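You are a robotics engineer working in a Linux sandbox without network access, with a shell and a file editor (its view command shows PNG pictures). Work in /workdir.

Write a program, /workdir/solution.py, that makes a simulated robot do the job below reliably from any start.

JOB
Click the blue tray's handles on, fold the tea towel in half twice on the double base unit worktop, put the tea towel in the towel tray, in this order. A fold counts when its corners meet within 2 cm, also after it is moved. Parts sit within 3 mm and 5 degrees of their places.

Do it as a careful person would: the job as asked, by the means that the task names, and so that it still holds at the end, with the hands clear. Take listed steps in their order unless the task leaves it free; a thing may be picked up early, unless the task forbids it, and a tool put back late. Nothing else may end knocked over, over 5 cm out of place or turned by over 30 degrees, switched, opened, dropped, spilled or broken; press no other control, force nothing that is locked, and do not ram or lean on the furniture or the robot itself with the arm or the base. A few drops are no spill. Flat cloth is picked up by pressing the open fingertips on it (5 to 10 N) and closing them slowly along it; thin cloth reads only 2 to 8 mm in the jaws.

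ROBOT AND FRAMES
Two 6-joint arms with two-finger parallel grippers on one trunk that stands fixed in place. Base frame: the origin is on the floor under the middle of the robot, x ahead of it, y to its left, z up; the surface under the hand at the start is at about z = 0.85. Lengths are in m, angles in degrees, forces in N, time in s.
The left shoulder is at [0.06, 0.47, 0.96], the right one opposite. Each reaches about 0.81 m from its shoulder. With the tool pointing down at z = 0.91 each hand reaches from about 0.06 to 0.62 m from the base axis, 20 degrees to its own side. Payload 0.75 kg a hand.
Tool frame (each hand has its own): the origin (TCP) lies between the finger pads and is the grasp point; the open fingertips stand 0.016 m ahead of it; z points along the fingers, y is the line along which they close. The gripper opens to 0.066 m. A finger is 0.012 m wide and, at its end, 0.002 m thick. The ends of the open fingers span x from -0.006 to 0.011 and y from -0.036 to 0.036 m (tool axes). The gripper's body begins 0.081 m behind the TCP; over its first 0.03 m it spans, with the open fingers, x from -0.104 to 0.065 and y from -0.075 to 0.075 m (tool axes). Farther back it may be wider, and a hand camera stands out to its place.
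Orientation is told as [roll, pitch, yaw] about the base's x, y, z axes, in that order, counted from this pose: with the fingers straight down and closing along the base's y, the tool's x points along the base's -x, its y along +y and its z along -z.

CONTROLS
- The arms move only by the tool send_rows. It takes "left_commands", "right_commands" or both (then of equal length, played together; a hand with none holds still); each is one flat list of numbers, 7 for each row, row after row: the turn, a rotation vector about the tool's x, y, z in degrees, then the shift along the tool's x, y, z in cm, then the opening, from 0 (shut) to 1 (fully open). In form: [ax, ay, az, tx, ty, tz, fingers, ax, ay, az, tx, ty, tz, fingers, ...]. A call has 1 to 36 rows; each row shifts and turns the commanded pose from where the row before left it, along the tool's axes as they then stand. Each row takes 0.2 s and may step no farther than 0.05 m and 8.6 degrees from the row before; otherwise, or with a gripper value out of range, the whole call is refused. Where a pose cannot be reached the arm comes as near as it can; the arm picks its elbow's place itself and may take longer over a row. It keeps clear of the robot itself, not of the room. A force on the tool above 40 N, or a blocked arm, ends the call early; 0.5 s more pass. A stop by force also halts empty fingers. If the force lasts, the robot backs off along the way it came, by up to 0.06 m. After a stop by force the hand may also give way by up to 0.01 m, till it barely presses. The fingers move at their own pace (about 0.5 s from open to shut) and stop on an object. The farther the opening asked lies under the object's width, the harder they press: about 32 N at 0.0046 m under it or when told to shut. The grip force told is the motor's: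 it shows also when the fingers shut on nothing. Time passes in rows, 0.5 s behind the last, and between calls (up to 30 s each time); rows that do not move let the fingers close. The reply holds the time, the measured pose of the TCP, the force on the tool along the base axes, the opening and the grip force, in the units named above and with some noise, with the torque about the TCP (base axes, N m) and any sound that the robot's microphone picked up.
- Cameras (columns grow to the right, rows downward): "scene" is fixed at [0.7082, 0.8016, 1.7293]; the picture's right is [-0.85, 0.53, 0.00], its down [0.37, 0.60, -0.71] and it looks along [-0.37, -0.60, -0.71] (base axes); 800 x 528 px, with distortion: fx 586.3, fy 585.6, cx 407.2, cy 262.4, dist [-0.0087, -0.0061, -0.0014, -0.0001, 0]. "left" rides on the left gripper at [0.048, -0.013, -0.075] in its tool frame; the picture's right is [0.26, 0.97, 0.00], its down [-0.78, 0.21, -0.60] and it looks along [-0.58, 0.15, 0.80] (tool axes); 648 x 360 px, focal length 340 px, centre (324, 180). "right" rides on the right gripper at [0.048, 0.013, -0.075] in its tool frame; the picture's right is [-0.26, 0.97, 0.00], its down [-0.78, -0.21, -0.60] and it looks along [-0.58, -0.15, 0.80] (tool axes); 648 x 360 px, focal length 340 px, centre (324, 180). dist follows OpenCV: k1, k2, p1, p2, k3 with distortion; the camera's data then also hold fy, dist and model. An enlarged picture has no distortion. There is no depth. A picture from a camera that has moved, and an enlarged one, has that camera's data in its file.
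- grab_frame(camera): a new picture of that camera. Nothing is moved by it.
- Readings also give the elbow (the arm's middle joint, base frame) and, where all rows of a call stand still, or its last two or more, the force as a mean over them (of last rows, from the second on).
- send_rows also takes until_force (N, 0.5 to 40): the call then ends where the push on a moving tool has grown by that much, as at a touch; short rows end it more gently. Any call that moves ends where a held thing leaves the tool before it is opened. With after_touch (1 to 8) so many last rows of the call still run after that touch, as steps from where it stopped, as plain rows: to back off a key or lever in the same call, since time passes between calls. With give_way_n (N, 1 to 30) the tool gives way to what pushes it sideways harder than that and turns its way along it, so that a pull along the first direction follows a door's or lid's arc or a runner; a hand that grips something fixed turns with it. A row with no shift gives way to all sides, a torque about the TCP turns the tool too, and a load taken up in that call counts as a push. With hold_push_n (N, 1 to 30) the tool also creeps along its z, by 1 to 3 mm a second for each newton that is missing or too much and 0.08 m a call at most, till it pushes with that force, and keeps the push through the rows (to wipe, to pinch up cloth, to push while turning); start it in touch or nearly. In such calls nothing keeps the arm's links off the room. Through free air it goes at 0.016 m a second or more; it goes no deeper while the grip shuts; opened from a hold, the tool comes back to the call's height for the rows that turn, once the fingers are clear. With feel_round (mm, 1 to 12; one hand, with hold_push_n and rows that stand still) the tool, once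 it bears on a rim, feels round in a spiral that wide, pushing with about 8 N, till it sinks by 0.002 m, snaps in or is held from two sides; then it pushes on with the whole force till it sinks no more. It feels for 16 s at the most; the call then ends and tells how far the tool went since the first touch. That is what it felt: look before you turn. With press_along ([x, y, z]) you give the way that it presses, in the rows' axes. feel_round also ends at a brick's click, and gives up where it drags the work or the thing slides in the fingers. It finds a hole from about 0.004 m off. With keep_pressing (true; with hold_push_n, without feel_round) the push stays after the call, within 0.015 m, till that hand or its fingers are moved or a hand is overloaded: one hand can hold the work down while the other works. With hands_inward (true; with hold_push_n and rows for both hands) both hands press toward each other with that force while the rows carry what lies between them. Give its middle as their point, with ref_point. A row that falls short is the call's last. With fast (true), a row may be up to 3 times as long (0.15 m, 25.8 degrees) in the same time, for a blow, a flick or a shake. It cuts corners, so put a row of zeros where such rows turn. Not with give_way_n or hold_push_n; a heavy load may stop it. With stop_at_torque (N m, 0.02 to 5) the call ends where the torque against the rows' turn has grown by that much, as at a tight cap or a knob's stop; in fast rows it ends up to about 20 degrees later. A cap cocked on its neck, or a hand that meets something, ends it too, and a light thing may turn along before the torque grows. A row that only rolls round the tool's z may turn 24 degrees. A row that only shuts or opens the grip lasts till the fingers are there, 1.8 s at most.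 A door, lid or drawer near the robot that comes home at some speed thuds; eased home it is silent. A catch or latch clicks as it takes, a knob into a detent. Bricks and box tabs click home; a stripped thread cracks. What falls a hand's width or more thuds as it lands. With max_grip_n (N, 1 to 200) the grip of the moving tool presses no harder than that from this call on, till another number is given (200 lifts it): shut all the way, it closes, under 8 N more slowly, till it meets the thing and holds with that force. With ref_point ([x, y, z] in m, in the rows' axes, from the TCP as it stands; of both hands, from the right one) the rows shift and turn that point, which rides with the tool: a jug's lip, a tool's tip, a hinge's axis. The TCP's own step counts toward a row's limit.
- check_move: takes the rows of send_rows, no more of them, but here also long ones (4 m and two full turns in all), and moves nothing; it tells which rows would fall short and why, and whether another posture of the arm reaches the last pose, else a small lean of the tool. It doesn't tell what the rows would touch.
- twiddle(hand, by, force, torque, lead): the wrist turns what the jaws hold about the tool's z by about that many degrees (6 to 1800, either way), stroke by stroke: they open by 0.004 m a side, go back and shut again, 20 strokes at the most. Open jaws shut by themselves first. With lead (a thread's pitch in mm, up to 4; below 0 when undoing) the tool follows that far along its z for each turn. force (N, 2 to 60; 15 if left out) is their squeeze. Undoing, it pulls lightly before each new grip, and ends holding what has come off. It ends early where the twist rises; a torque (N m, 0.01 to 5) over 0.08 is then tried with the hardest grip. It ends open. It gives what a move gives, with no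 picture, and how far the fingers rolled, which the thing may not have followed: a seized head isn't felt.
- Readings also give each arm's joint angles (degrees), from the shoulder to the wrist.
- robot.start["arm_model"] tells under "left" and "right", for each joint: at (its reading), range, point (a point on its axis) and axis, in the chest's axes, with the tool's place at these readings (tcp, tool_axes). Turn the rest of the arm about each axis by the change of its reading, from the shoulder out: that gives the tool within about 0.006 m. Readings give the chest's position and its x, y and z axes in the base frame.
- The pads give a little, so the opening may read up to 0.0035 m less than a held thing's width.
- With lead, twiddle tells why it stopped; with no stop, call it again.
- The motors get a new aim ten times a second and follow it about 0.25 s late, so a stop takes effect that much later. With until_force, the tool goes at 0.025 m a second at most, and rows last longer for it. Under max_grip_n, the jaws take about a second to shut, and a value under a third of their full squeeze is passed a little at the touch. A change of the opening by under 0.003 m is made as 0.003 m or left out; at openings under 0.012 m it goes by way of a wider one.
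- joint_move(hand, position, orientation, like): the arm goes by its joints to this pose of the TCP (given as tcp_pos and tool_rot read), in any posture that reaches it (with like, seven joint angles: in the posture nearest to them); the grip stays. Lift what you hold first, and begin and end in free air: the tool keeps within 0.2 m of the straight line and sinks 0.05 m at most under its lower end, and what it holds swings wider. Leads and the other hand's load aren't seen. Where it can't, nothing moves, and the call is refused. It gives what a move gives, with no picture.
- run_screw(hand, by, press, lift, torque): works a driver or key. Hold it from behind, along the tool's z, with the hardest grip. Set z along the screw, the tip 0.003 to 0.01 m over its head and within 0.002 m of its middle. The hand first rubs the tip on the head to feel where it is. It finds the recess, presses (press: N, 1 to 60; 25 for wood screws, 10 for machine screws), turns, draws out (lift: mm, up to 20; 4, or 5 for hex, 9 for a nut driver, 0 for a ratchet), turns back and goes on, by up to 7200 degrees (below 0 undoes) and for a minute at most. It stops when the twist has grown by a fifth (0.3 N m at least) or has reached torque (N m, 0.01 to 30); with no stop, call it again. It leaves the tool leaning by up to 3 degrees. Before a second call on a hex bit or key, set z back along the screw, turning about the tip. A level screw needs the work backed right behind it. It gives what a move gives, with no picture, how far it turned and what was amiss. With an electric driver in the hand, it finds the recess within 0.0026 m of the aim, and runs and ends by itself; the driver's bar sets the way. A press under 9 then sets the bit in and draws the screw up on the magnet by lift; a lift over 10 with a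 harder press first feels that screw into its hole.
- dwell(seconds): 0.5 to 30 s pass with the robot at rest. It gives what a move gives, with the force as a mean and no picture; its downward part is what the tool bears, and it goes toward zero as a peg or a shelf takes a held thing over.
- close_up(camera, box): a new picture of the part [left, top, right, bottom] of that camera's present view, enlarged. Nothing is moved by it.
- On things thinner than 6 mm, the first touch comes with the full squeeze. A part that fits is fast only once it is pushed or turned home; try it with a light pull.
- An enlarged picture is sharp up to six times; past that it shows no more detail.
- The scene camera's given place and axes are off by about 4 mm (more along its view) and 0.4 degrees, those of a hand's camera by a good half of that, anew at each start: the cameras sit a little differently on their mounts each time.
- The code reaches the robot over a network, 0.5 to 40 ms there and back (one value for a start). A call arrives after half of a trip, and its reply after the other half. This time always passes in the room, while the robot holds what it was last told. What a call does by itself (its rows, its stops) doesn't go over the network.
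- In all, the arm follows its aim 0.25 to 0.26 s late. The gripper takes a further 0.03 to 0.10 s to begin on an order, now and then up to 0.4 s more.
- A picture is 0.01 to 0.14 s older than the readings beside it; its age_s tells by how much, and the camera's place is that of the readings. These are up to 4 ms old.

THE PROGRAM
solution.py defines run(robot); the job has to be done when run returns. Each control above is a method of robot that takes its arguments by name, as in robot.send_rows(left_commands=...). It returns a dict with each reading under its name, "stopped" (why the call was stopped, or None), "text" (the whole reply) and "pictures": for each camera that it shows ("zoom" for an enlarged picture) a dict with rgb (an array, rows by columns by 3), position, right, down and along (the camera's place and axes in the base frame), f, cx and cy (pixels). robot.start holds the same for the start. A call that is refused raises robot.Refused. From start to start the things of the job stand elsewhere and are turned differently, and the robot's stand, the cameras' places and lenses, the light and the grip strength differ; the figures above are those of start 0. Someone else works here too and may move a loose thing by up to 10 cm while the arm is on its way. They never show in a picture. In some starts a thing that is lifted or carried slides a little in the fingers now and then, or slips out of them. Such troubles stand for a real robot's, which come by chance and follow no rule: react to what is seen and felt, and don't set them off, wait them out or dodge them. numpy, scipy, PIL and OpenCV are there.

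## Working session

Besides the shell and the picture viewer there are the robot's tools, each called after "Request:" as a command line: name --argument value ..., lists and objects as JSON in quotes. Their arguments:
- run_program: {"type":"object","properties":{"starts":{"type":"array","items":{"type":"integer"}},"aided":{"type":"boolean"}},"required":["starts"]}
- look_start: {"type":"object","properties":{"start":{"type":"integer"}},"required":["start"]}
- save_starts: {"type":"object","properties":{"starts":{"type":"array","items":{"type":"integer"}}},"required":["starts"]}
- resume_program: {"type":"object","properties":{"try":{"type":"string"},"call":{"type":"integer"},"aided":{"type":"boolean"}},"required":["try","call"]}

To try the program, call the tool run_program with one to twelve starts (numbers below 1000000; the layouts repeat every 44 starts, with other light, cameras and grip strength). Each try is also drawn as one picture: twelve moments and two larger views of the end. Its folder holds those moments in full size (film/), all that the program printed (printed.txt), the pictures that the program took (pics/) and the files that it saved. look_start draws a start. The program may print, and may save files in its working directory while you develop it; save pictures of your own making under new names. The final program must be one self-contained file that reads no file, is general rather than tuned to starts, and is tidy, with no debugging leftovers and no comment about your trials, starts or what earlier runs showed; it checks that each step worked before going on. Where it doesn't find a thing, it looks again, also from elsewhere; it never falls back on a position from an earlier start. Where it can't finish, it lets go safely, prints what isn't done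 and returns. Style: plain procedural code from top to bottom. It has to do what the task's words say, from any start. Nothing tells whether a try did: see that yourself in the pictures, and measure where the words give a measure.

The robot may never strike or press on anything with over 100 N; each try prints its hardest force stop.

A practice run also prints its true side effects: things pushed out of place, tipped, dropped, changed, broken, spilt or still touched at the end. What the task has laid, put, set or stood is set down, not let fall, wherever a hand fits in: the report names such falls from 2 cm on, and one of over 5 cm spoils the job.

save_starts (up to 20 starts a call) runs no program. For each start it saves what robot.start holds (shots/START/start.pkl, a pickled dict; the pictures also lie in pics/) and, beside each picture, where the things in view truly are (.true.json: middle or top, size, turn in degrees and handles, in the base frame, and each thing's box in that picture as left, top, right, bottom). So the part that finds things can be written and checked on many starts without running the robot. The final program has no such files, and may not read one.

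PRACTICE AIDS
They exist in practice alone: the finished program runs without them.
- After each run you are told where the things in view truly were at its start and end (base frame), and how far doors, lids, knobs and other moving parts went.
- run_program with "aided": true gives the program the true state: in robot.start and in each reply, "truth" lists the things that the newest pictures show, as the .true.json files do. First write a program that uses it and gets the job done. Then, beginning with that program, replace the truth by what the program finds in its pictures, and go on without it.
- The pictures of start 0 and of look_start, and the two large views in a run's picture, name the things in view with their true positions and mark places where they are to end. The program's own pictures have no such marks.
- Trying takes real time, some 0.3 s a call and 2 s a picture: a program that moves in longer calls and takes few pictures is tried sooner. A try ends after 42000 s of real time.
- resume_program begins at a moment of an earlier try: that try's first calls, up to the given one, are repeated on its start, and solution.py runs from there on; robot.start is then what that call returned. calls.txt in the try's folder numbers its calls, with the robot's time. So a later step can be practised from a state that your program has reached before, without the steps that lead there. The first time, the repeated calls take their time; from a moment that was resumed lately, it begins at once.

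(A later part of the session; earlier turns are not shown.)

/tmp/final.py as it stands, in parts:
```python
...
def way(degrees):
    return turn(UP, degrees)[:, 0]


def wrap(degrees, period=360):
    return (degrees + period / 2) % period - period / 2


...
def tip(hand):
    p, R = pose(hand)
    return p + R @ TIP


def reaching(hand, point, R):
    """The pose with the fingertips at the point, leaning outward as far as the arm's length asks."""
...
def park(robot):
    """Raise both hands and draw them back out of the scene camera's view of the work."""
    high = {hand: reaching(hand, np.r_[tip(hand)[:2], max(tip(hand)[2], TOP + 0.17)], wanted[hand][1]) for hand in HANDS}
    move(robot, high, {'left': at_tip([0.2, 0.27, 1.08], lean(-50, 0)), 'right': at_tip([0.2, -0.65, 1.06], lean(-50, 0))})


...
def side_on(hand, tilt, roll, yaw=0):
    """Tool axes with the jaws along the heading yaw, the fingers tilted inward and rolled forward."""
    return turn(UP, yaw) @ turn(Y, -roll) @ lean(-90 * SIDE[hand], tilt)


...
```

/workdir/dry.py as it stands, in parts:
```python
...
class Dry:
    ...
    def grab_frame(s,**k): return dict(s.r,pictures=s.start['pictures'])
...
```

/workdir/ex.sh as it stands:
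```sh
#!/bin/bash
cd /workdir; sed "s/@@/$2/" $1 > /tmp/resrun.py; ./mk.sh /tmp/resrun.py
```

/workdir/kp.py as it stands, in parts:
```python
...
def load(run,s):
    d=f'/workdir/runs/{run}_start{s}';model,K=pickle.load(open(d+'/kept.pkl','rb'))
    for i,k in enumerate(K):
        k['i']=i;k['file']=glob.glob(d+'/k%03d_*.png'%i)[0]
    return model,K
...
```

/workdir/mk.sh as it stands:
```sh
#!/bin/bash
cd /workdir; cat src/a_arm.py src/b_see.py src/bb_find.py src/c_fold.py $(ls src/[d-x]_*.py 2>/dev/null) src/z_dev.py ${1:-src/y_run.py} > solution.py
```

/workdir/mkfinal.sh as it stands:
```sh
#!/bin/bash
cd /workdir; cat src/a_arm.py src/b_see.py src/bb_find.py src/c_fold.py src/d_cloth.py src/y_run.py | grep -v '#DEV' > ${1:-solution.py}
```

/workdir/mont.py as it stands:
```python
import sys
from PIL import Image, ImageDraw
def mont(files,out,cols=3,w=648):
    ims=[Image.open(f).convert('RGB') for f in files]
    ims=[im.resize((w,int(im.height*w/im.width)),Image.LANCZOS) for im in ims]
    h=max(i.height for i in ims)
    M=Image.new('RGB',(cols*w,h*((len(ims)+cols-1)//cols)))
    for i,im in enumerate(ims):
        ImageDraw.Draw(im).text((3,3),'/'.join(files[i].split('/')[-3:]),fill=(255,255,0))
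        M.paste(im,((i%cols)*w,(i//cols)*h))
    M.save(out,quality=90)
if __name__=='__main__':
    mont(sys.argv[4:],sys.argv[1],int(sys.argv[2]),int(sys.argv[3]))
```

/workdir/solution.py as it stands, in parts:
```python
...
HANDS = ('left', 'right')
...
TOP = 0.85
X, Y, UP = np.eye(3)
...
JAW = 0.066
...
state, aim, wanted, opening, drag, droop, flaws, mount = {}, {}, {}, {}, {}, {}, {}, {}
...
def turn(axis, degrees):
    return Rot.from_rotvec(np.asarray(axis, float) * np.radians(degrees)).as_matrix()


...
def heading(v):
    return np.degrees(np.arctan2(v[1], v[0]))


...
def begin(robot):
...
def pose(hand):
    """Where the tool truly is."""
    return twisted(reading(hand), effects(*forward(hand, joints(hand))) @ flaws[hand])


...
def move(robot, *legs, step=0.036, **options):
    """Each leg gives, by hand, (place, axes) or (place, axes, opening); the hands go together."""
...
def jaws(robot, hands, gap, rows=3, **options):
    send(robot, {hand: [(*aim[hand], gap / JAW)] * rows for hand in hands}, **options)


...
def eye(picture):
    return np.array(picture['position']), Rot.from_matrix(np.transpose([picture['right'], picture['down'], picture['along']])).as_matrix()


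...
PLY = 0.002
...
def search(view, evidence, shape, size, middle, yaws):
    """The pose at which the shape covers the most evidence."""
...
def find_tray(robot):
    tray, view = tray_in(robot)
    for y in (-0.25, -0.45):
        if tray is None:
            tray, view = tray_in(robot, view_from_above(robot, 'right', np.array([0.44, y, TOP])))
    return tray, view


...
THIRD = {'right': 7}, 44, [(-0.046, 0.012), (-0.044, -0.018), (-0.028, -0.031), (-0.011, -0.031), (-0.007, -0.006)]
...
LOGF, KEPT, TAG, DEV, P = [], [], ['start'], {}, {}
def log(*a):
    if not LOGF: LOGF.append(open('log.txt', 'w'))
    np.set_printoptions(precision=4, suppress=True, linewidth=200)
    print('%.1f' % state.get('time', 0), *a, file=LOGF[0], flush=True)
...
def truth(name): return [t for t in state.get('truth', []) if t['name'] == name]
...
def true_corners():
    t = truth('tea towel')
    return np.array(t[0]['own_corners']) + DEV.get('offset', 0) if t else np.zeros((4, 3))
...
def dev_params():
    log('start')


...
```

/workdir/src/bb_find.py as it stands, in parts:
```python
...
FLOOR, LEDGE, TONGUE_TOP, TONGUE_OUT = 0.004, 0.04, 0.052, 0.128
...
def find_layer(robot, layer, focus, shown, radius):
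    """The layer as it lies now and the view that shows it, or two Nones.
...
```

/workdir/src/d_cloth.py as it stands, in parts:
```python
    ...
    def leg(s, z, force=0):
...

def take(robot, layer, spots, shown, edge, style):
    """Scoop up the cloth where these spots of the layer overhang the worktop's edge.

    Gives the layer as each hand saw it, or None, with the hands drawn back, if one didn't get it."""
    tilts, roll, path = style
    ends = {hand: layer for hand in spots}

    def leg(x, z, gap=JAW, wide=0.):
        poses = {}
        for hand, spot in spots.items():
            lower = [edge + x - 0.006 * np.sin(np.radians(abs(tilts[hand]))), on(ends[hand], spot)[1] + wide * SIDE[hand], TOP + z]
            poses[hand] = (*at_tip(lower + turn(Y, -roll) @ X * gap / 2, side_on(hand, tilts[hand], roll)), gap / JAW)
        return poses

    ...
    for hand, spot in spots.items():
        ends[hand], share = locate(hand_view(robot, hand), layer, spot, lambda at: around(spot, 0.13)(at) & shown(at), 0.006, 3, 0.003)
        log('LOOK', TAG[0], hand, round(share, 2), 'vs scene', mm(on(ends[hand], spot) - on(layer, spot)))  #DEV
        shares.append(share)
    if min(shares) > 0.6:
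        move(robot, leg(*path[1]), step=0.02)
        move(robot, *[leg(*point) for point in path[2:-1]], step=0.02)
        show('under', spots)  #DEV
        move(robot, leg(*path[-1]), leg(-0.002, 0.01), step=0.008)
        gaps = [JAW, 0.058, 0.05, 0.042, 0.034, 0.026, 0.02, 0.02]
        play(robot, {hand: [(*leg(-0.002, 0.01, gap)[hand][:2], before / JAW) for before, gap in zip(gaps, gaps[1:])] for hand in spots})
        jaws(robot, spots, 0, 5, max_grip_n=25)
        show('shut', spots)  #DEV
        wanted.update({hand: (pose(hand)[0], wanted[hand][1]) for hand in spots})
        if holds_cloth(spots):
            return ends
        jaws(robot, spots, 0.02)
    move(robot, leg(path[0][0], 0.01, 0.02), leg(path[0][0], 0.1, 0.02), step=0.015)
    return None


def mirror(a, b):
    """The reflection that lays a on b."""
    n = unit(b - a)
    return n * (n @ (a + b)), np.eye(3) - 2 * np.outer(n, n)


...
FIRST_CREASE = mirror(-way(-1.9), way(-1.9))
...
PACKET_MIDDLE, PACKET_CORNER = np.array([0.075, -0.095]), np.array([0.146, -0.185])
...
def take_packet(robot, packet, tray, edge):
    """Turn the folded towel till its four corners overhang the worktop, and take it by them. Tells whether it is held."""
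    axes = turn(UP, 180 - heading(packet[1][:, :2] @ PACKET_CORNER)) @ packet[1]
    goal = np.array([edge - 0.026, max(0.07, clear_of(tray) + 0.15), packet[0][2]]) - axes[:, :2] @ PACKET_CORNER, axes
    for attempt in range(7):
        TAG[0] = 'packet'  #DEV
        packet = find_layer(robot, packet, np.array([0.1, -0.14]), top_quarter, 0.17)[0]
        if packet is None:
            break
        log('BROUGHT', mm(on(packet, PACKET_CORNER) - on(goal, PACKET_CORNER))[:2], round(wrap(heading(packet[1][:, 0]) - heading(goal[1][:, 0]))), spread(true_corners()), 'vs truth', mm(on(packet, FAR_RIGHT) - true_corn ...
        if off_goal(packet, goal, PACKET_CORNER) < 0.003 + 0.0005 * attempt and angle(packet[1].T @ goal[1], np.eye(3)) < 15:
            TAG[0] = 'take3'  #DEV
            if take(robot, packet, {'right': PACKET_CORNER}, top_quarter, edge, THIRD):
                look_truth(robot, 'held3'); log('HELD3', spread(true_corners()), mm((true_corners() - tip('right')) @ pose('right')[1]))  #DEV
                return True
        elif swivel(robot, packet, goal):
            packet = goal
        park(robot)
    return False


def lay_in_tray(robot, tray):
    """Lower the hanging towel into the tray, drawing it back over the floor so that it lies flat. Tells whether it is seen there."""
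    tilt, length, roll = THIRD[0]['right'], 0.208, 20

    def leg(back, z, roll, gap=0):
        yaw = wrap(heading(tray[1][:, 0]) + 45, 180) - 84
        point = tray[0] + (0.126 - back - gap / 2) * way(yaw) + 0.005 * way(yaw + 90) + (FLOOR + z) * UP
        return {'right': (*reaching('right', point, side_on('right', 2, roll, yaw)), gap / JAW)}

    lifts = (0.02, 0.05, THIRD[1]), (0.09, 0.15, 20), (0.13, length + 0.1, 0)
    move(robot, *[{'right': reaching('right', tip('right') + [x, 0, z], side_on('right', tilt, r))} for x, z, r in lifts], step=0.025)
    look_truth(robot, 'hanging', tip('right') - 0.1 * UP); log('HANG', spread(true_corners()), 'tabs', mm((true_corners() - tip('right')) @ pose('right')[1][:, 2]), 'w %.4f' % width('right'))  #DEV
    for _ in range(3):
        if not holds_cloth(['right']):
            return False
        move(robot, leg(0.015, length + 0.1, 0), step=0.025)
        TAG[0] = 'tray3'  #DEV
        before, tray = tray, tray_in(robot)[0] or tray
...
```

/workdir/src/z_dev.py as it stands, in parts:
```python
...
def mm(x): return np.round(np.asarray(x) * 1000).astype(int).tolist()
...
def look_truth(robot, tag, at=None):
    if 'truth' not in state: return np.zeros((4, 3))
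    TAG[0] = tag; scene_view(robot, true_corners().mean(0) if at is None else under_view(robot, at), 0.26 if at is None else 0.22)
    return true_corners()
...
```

```bash
cd /workdir && cp -r src src_031 && python - <<'E'
import re
p='src/d_cloth.py'; s=open(p).read()
s=s.replace('''def take(robot, layer, spots, shown, edge, style):
    """Scoop up the cloth where these spots of the layer overhang the worktop's edge.
''','''def take(robot, layer, spots, shown, edge, style, last_roll=None):
    """Scoop up the cloth where these spots of the layer overhang the worktop's edge, and bend it up to the last roll before gripping.
''')
s=s.replace("def leg(x, z, gap=JAW, wide=0.):","def leg(x, z, gap=JAW, wide=0., roll=roll):")
s=s.replace('''        jaws(robot, spots, 0, 5, max_grip_n=25)
''','''        if last_roll is not None:
            move(robot, leg(P.get('bx', -0.002), P.get('bz', 0.01), 0.02, roll=last_roll), step=0.008)
        jaws(robot, spots, 0, 5, max_grip_n=25)
''')
s=s.replace("top_quarter, edge, THIRD):","top_quarter, edge, THIRD, P['pinch']):")
s=s.replace("lifts = (0.02, 0.05, THIRD[1]), (0.09, 0.15, 20), (0.13, length + 0.1, 0)","lifts = (0.02, 0.05, P['pinch']), (0.09, 0.15, min(20, P['pinch'])), (0.13, length + 0.1, 0)")
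open(p,'w').write(s)
E
cat > res5.py <<'E'


def resume(robot, run):
    model, kept = pickle.load(open('/workdir/runs/%s_start%s/kept.pkl' % (run, re.search(r'start(\d+)', os.getcwd()).group(1)), 'rb'))
    robot.start['pictures'] = {c: robot.grab_frame(camera=c)['pictures'][c] for c in ('scene', 'left', 'right')}
    robot.start['arm_model'] = model
    begin(robot); dev_params()
    flaws.update(kept[-1]['flaws']); mount.update(kept[-1]['mount']); DEV['offset'] = kept[-1]['offset']
    state['truth'] = robot.grab_frame(camera='scene').get('truth')
    for hand in HANDS:
        wanted[hand] = pose(hand)
    return truth('double base unit worktop')[0]['top'][0] - 0.35 + DEV['offset'][0] + 0.001


def run(robot):
    edge = resume(robot, '031')
    P.update(dict(@@)); log(P)
    tray = find_tray(robot)[0]
    axes = turn(UP, 180 - heading(PACKET_CORNER))
    packet = np.r_[true_corners().mean(0)[:2] - axes[:2, :2] @ PACKET_CORNER, TOP + 4 * PLY], axes
    if take_packet(robot, packet, tray, edge): lay_in_tray(robot, tray)
E
./ex.sh res5.py "pinch=15"; sed -n 150,165p runs/031_start1009/calls.txt | tr '\n' ';'; python - <<'E'
import sys; sys.path.insert(0,'/workdir')
import solution as S, numpy as np
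a=np.eye(3)@S.FIRST_CREASE[1]; print(np.linalg.det(a), np.linalg.det(S.mirror(S.X,-S.X)[1]@a@S.FIRST_CREASE[1]))
E
```

```text
150 212.9 s close_up;151 213.3 s close_up;152 213.8 s close_up;153 217.4 s send_rows;154 217.4 s close_up;155 218.7 s send_rows;156 225.7 s send_rows;157 226.4 s send_rows;158 227.7 s send_rows;159 233.1 s send_rows;160 233.1 s close_up;161 239.1 s send_rows;162 239.1 s grab_frame;163 240.2 s send_rows;164 241.4 s send_rows;165 243.3 s send_rows;-1.0 -1.0000000000000002
```

```bash
cd /workdir && sed -i 's/    axes = turn(UP, 180 - heading(PACKET_CORNER))/    axes = turn(UP, 180 + heading(PACKET_CORNER)) @ np.diag([1., -1, 1])/' res5.py && ./ex.sh res5.py "pinch=15"
```

```text
(no output)
```

Request:
resume_program --try "031_start1009" --call 160 --aided true

```text
start 1009: the program ran to its end; ended at 286 s after 36 calls; force stops 0; side effects: none; picture: runs/034_start1009/film.png
truly, at the start (base frame, m): towel tray middle [0.429, -0.327, 0.876], turned 82.0 degrees; tray handle middle [0.431, -0.383, 0.877], turned 78.0 degrees; tray handle middle [0.444, -0.294, 0.877], turned 86.0 degrees; tea towel middle [0.522, 0.085, 0.851], its own corners [[0.355, 0.275, 0.855], [0.37, -0.088, 0.854], [0.67, -0.093, 0.852], [0.656, 0.27, 0.851]], 100% lying open; double base unit worktop top [0.648, 0.235, 0.85], turned -90.0 degrees; cloth tray top [0.429, -0.327, 0.854], turned 82.0 degrees; steel mixing bowl middle [0.48, 0.44, 0.912], turned -90.0 degrees; food waste caddy lid middle [0.779, 0.43, 1.045], turned to -0.0 degrees (shut 0.0, open 108.0); food waste caddy middle [0.78, 0.43, 0.944], turned -90.0 degrees; kettle switch middle [0.65, -0.319, 0.888], turned to 0.0 degrees (shut 0.0, open 14.0)
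truly, at the end (base frame, m): towel tray middle [0.428, -0.327, 0.876], turned 82.0 degrees; tray handle middle [0.41, -0.454, 0.913], turned 82.0 degrees; tray handle middle [0.446, -0.2, 0.913], turned 82.0 degrees; tea towel middle [0.421, -0.335, 0.861], its own corners [[0.517, -0.258, 0.855], [0.493, -0.26, 0.862], [0.511, -0.263, 0.866], [0.506, -0.264, 0.855]], 27% lying open; double base unit worktop top [0.648, 0.235, 0.85], turned -90.0 degrees; cloth tray top [0.428, -0.327, 0.854], turned 82.0 degrees; steel mixing bowl middle [0.48, 0.44, 0.912], turned -90.0 degrees
truly, parts that move: food waste caddy lid turns from 0 (shut) to 108 (open) degrees: -0 at the start, -0 to -0 on the way, -0 at the end; kettle switch turns from 0 (shut) to 14 (open) degrees: 0 at the start, 0 to 0 on the way, 0 at the end; kettle lid turns from 0 (shut) to 82 (open) degrees: -0 at the start, -0 to -0 on the way, -0 at the end; food waste caddy handle turns from -94 (shut) to 94 (open) degrees: -94 at the start, -94 to -94 on the way, -94 at the end; right double base unit door turns from 0 (shut) to 108 (open) degrees: 0 at the start, 0 to 0 on the way, 0 at the end; top drawer slides from 0 (shut) to 565 (open) mm: 0 at the start, 0 to 0 on the way, 0 at the end; second drawer slides from 0 (shut) to 565 (open) mm: 0 at the start, 0 to 0 on the way, 0 at the end; third drawer slides from 0 (shut) to 565 (open) mm: 0 at the start, 0 to 0 on the way, 0 at the end
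```

```bash
cd /workdir; cat runs/034_start1009/log.txt | cut -c1-220
```

```text
233.1 start
233.1 {'pinch': 15}
233.1    tray 0.8
233.1    find here 0.98 [-2, 5, 0]
233.1 BROUGHT [-3, -1] 1 max 22 [[-7,3,-9],[6,-5,8],[-6,5,9],[7,-2,-6]] vs truth [-3, -1, 2] over [34, 22, 33, 21]
237.2    still 0.99 [1, -1, 0]
244.0    find here 0.98 [1, -1, 0]
244.0 BROUGHT [1, -1] 0 max 22 [[-7,3,-9],[6,-5,7],[-5,4,8],[5,-3,-6]] vs truth [-3, -1, 0] over [31, 18, 29, 19]
250.1 LOOK take3 right 0.93 vs scene [-3, -4, -2]
252.3    under r err [0, -2, -2] F [-2, -8, 1] w 0.0640 
260.2    shut r err [-1, 1, 8] F [-2, -8, 0] w 0.0036 
260.2 HELD3 max 18 [[-3,3,5],[2,-5,-5],[0,4,8],[1,-1,-9]] [[-6, 1, -25], [4, -2, -15], [-7, -3, -27], [0, 0, -11]]
263.8 HANG max 18 [[-5,-2,5],[4,-1,-6],[-2,-3,9],[4,4,-7]] tabs [-22, -12, -24, -8] w 0.0036
268.8    tray 0.48
268.8    tray moved [0, 0, 0]
277.5 LAID max 19 [[5,0,4],[-6,4,-4],[3,-2,8],[-2,-2,-10]] [1, 9, 16]
285.6 END max 25 [[10,3,-5],[-14,1,2],[4,-2,6],[-1,-3,-5]] [79, -69, 9] pale -0.76
```

```bash
cd /workdir && cp src_031/d_cloth.py src/d_cloth.py && cat > res6.py <<'E'
from_res5

def halves(tag, robot, tray, d):
    c = look_truth(robot, tag, tray[0]); q = c - c.mean(0)
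    log(tag, 'max %.1f' % (1000 * np.linalg.norm(c[:, None] - c, axis=2).max()), 'along', mm(q @ d), 'across', mm(q @ np.cross(UP, d)), 'z', mm(c[:, 2] - TOP), 'from tip', mm((c.mean(0) - tip('right')) @ d), 'tipz', mm(tip('right')[2] - TOP), np.round(state['right_contact_force']).tolist())


def lay_in_tray(robot, tray):
    tilt, length, roll = THIRD[0]['right'], P.get('length', 0.208), P.get('roll', 20)
    yaw = wrap(heading(tray[1][:, 0]) + 45, 180) - 84

    def leg(back, z, roll, gap=0):
        point = tray[0] + (0.126 - back - gap / 2) * way(yaw) + 0.005 * way(yaw + 90) + (FLOOR + z) * UP
        return {'right': (*reaching('right', point, side_on('right', 2, roll, yaw)), gap / JAW)}

    lifts = (0.02, 0.05, THIRD[1]), (0.09, 0.15, 20), (0.13, length + 0.1, 0)
    move(robot, *[{'right': reaching('right', tip('right') + [x, 0, z], side_on('right', tilt, r))} for x, z, r in lifts], step=0.025)
    move(robot, leg(0.015, length + 0.1, 0), step=0.025)
    move(robot, leg(0.008, length + 0.006, 0), step=0.015)
    move(robot, *[leg(*p) for p in P.get('path', [(0.04, length - 0.025, 0), (length / 2 + 0.02, length / 2 + 0.005, 10)])], step=0.012)
    halves('mid', robot, tray, -way(yaw))
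    z = P.get('z', 0.016)
    move(robot, leg(length - 0.016, z + 0.019, roll), leg(length - 0.003, z, roll), step=0.012)
    halves('laid', robot, tray, -way(yaw))
    if P.get('still'):
        move(robot, *[leg(length - 0.003 + P['still'] * g, z, roll, g) for g in (0.0001, 0.006, 0.012, 0.018, 0.018)], step=0.012)
    else:
        jaws(robot, ['right'], 0.018, 4)
    halves('open', robot, tray, -way(yaw))
    move(robot, *[leg(length + b, zz, roll, 0.018) for b, zz in P.get('away', [(0.008, 0.05), (0.015, 0.11)])], step=0.012)
    halves('gone', robot, tray, -way(yaw))
    park(robot)
    halves('end', robot, tray, -way(yaw))
E
python - <<'E'
s=open('/workdir/res6.py').read().replace('from_res5',open('/workdir/res5.py').read().replace("    if take_packet(robot, packet, tray, edge): lay_in_tray(robot, tray)","    packet = find_layer(robot, packet, np.array([0.1, -0.14]), top_quarter, 0.17)[0]\n    take(robot, packet, {'right': PACKET_CORNER}, top_quarter, edge, THIRD)\n    look_truth(robot, 'held3'); log('HELD3', mm((true_corners() - tip('right')) @ pose('right')[1]))\n    lay_in_tray(robot, tray)"))
open('/workdir/res6.py','w').write(s)
E
./ex.sh res6.py "still=0.3"
```

```text
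(no output)
```

Request:
resume_program --try "031_start1009" --call 160 --aided true

```text
start 1009: the program ran to its end; ended at 274 s after 28 calls; force stops 0; side effects: none; picture: runs/035_start1009/film.png
truly, at the start (base frame, m): towel tray middle [0.429, -0.327, 0.876], turned 82.0 degrees; tray handle middle [0.431, -0.383, 0.877], turned 78.0 degrees; tray handle middle [0.444, -0.294, 0.877], turned 86.0 degrees; tea towel middle [0.522, 0.085, 0.851], its own corners [[0.355, 0.275, 0.855], [0.37, -0.088, 0.854], [0.67, -0.093, 0.852], [0.656, 0.27, 0.851]], 100% lying open; double base unit worktop top [0.648, 0.235, 0.85], turned -90.0 degrees; cloth tray top [0.429, -0.327, 0.854], turned 82.0 degrees; steel mixing bowl middle [0.48, 0.44, 0.912], turned -90.0 degrees; food waste caddy lid middle [0.779, 0.43, 1.045], turned to -0.0 degrees (shut 0.0, open 108.0); food waste caddy middle [0.78, 0.43, 0.944], turned -90.0 degrees; kettle switch middle [0.65, -0.319, 0.888], turned to 0.0 degrees (shut 0.0, open 14.0)
truly, at the end (base frame, m): towel tray middle [0.428, -0.327, 0.876], turned 82.0 degrees; tray handle middle [0.41, -0.454, 0.913], turned 82.0 degrees; tray handle middle [0.446, -0.2, 0.913], turned 82.0 degrees; tea towel middle [0.432, -0.329, 0.861], its own corners [[0.526, -0.249, 0.855], [0.504, -0.252, 0.862], [0.52, -0.253, 0.865], [0.516, -0.254, 0.855]], 27% lying open; double base unit worktop top [0.648, 0.235, 0.85], turned -90.0 degrees; cloth tray top [0.428, -0.327, 0.854], turned 82.0 degrees; steel mixing bowl middle [0.48, 0.44, 0.912], turned -90.0 degrees
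truly, parts that move: food waste caddy lid turns from 0 (shut) to 108 (open) degrees: -0 at the start, -0 to -0 on the way, -0 at the end; kettle switch turns from 0 (shut) to 14 (open) degrees: 0 at the start, 0 to 0 on the way, 0 at the end; right double base unit door turns from 0 (shut) to 108 (open) degrees: 0 at the start, 0 to 0 on the way, 0 at the end; kettle lid turns from 0 (shut) to 82 (open) degrees: -0 at the start, -0 to -0 on the way, -0 at the end; top drawer slides from 0 (shut) to 565 (open) mm: 0 at the start, 0 to 0 on the way, 0 at the end; second drawer slides from 0 (shut) to 565 (open) mm: 0 at the start, 0 to 0 on the way, 0 at the end
```

```bash
cd /workdir; tail -6 runs/035_start1009/log.txt | cut -c1-220; python mont.py v/m.png 2 800 runs/035_start1009/k*_{mid,laid,open,end}_z.png
```

```text
248.7 HELD3 [[-10, 1, -33], [1, -2, -22], [-10, -5, -33], [-2, 0, -19]]
262.9 mid max 17.1 along [4, -2, -1, 0] across [-5, 7, -2, 0] z [141, 131, 143, 127] from tip 5 tipz 111 [-6.0, -3.0, -0.0]
265.7 laid max 16.3 along [4, -2, 0, -2] across [-5, 7, -2, 0] z [48, 39, 51, 35] from tip 10 tipz 19 [-9.0, -4.0, 1.0]
267.3 open max 20.1 along [5, -4, 0, -1] across [-4, 8, -3, -1] z [40, 27, 41, 27] from tip 13 tipz 19 [-9.0, -5.0, -1.0]
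269.6 gone max 23.3 along [9, -9, 2, -2] across [-4, 9, -3, -1] z [5, 12, 15, 5] from tip 9 tipz 107 [2.0, 2.0, -2.0]
273.6 end max 23.3 along [9, -9, 2, -2] across [-4, 9, -3, -1] z [5, 12, 15, 5] from tip 505 tipz 222 [-2.0, 3.0, -4.0]
```

View /workdir/v/m.png

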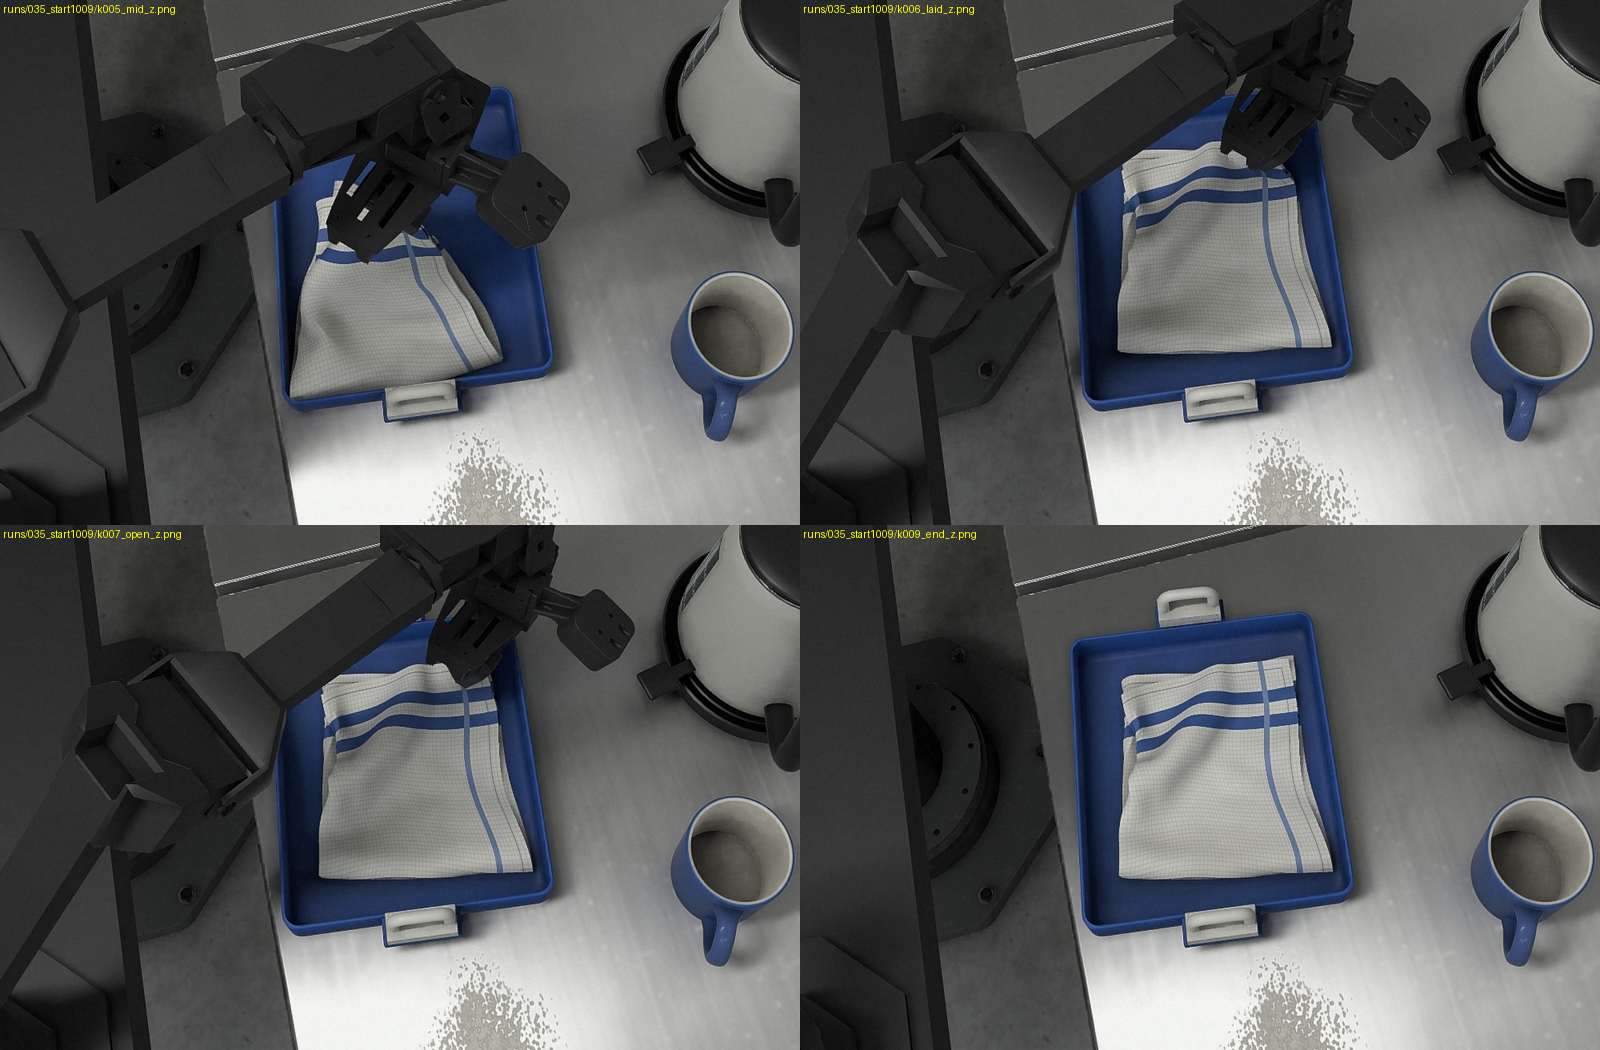

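```bash
cd /workdir && ./ex.sh res6.py "still=0.3, path=[(0.04, 0.183, 15), (0.124, 0.109, 50), (0.17, 0.07, 48)]"
```

```text
(no output)
```

Request:
resume_program --try "031_start1009" --call 160 --aided true

```text
start 1009: the program ran to its end; ended at 277 s after 32 calls; force stops 0; side effects: none; picture: runs/036_start1009/film.png
truly, at the start (base frame, m): towel tray middle [0.429, -0.327, 0.876], turned 82.0 degrees; tray handle middle [0.431, -0.383, 0.877], turned 78.0 degrees; tray handle middle [0.444, -0.294, 0.877], turned 86.0 degrees; tea towel middle [0.522, 0.085, 0.851], its own corners [[0.355, 0.275, 0.855], [0.37, -0.088, 0.854], [0.67, -0.093, 0.852], [0.656, 0.27, 0.851]], 100% lying open; double base unit worktop top [0.648, 0.235, 0.85], turned -90.0 degrees; cloth tray top [0.429, -0.327, 0.854], turned 82.0 degrees; steel mixing bowl middle [0.48, 0.44, 0.912], turned -90.0 degrees; food waste caddy lid middle [0.779, 0.43, 1.045], turned to -0.0 degrees (shut 0.0, open 108.0); food waste caddy middle [0.78, 0.43, 0.944], turned -90.0 degrees; kettle switch middle [0.65, -0.319, 0.888], turned to 0.0 degrees (shut 0.0, open 14.0)
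truly, at the end (base frame, m): towel tray middle [0.428, -0.327, 0.876], turned 82.0 degrees; tray handle middle [0.41, -0.454, 0.913], turned 82.0 degrees; tray handle middle [0.446, -0.2, 0.913], turned 82.0 degrees; tea towel middle [0.433, -0.33, 0.862], its own corners [[0.527, -0.249, 0.855], [0.504, -0.252, 0.862], [0.521, -0.254, 0.866], [0.516, -0.255, 0.855]], 27% lying open; double base unit worktop top [0.648, 0.235, 0.85], turned -90.0 degrees; cloth tray top [0.428, -0.327, 0.854], turned 82.0 degrees; steel mixing bowl middle [0.48, 0.44, 0.912], turned -90.0 degrees
truly, parts that move: food waste caddy lid turns from 0 (shut) to 108 (open) degrees: -0 at the start, -0 to -0 on the way, -0 at the end; kettle switch turns from 0 (shut) to 14 (open) degrees: 0 at the start, 0 to 0 on the way, 0 at the end; right double base unit door turns from 0 (shut) to 108 (open) degrees: 0 at the start, 0 to 0 on the way, 0 at the end; kettle lid turns from 0 (shut) to 82 (open) degrees: -0 at the start, -0 to -0 on the way, -0 at the end; top drawer slides from 0 (shut) to 565 (open) mm: 0 at the start, 0 to 0 on the way, 0 at the end; second drawer slides from 0 (shut) to 565 (open) mm: 0 at the start, 0 to 0 on the way, 0 at the end
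```

```bash
cd /workdir; tail -7 runs/036_start1009/log.txt | cut -c1-220
```

```text
265.4    STOP None | right hand out of reach, approached as far as the arm can: row 1 (row 1: joint 5 at its end (1 is at the shoulder); short by 0.033 m and 3.0 degrees)
266.1    STOP None | right hand out of reach, approached as far as the arm can: row 1 (row 1: joint 5 at its end (1 is at the shoulder); short by 0.034 m and 1.0 degrees)
266.1 mid max 17.3 along [6, -4, 3, -5] across [-6, 7, -1, 0] z [135, 130, 140, 125] from tip 19 tipz 115 [-7.0, -5.0, -1.0]
268.9 laid max 17.1 along [4, -3, 0, -2] across [-6, 8, -2, 0] z [49, 41, 53, 36] from tip 10 tipz 21 [-8.0, -5.0, 0.0]
270.5 open max 20.2 along [6, -4, -1, -1] across [-5, 9, -3, -1] z [39, 27, 40, 26] from tip 13 tipz 19 [-9.0, -5.0, 0.0]
272.9 gone max 24.2 along [10, -9, 2, -2] across [-4, 9, -4, -1] z [5, 12, 16, 5] from tip 11 tipz 107 [1.0, -0.0, -2.0]
276.9 end max 24.2 along [10, -9, 2, -2] across [-4, 9, -4, -1] z [5, 12, 16, 5] from tip 507 tipz 214 [-1.0, 3.0, -3.0]
```

```bash
cd /workdir && python - <<'E'
p='src/d_cloth.py'; s=open(p).read()
s=s.replace("def leg(x, z, gap=JAW, wide=0.):","def leg(x, z, gap=JAW, wide=0., roll=roll):")
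s=s.replace('''        move(robot, leg(*path[-1]), leg(-0.002, 0.01), step=0.008)
''','''        bx, bz, last = (P.get('bx', -0.002), P.get('bz', 0.01), P.get('pinch', roll)) if style is THIRD else (-0.002, 0.01, roll)
        move(robot, leg(*path[-1]), leg(-0.002, 0.01), leg(bx, bz, roll=last), step=0.008)
''')
s=s.replace("(*leg(-0.002, 0.01, gap)[hand][:2]","(*leg(bx, bz, gap, roll=last)[hand][:2]")
open(p,'w').write(s)
E
sed -i "s/lifts = (0.02, 0.05, THIRD\[1\]), (0.09, 0.15, 20)/lifts = (0.02, 0.05, P.get('pinch', 44)), (0.09, 0.15, min(20, P.get('pinch', 44)))/" res6.py; ./ex.sh res6.py "still=0.3, pinch=12, bx=0.002, bz=0.013"
```

```text
(no output)
```

Request:
resume_program --try "031_start1009" --call 160 --aided true

```text
start 1009: the program ran to its end; ended at 275 s after 28 calls; force stops 0; side effects: none; picture: runs/037_start1009/film.png
truly, at the start (base frame, m): towel tray middle [0.429, -0.327, 0.876], turned 82.0 degrees; tray handle middle [0.431, -0.383, 0.877], turned 78.0 degrees; tray handle middle [0.444, -0.294, 0.877], turned 86.0 degrees; tea towel middle [0.522, 0.085, 0.851], its own corners [[0.355, 0.275, 0.855], [0.37, -0.088, 0.854], [0.67, -0.093, 0.852], [0.656, 0.27, 0.851]], 100% lying open; double base unit worktop top [0.648, 0.235, 0.85], turned -90.0 degrees; cloth tray top [0.429, -0.327, 0.854], turned 82.0 degrees; steel mixing bowl middle [0.48, 0.44, 0.912], turned -90.0 degrees; food waste caddy lid middle [0.779, 0.43, 1.045], turned to -0.0 degrees (shut 0.0, open 108.0); food waste caddy middle [0.78, 0.43, 0.944], turned -90.0 degrees; kettle switch middle [0.65, -0.319, 0.888], turned to 0.0 degrees (shut 0.0, open 14.0)
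truly, at the end (base frame, m): towel tray middle [0.428, -0.327, 0.876], turned 82.0 degrees; tray handle middle [0.41, -0.454, 0.913], turned 82.0 degrees; tray handle middle [0.446, -0.2, 0.913], turned 82.0 degrees; tea towel middle [0.434, -0.323, 0.86], its own corners [[0.53, -0.246, 0.855], [0.513, -0.249, 0.861], [0.529, -0.251, 0.864], [0.517, -0.253, 0.855]], 27% lying open; double base unit worktop top [0.648, 0.235, 0.85], turned -90.0 degrees; cloth tray top [0.428, -0.327, 0.854], turned 82.0 degrees; steel mixing bowl middle [0.48, 0.44, 0.912], turned -90.0 degrees
truly, parts that move: food waste caddy lid turns from 0 (shut) to 108 (open) degrees: -0 at the start, -0 to -0 on the way, -0 at the end; kettle switch turns from 0 (shut) to 14 (open) degrees: 0 at the start, 0 to 0 on the way, 0 at the end; right double base unit door turns from 0 (shut) to 108 (open) degrees: 0 at the start, 0 to 0 on the way, 0 at the end; kettle lid turns from 0 (shut) to 82 (open) degrees: -0 at the start, -0 to -0 on the way, -0 at the end; top drawer slides from 0 (shut) to 565 (open) mm: 0 at the start, 0 to 0 on the way, 0 at the end; second drawer slides from 0 (shut) to 565 (open) mm: 0 at the start, 0 to 0 on the way, 0 at the end
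```

```bash
cd /workdir; tail -7 runs/037_start1009/log.txt | cut -c1-220
```

```text
249.9    shut r err [0, 1, -7] F [4, 9, 0] w 0.0033 
249.9 HELD3 [[-8, 2, -39], [2, -1, -32], [-9, -3, -45], [-1, 1, -22]]
264.0 mid max 26.1 along [3, -1, 0, -2] across [-4, 7, -2, -1] z [146, 140, 154, 128] from tip 7 tipz 111 [-6.0, -3.0, -2.0]
266.8 laid max 25.3 along [4, -1, 0, -3] across [-4, 7, -2, 0] z [52, 48, 61, 36] from tip 13 tipz 19 [-7.0, -4.0, 0.0]
268.4 open max 19.9 along [5, -3, 0, -2] across [-3, 6, -4, 1] z [43, 34, 47, 28] from tip 15 tipz 18 [-9.0, -6.0, -1.0]
270.7 gone max 18.3 along [8, -6, 4, -6] across [-3, 7, -6, 1] z [5, 11, 14, 5] from tip 14 tipz 106 [0.0, 0.0, -3.0]
274.8 end max 18.3 along [8, -6, 4, -6] across [-3, 7, -6, 1] z [5, 11, 14, 5] from tip 511 tipz 222 [-2.0, 2.0, -3.0]
```

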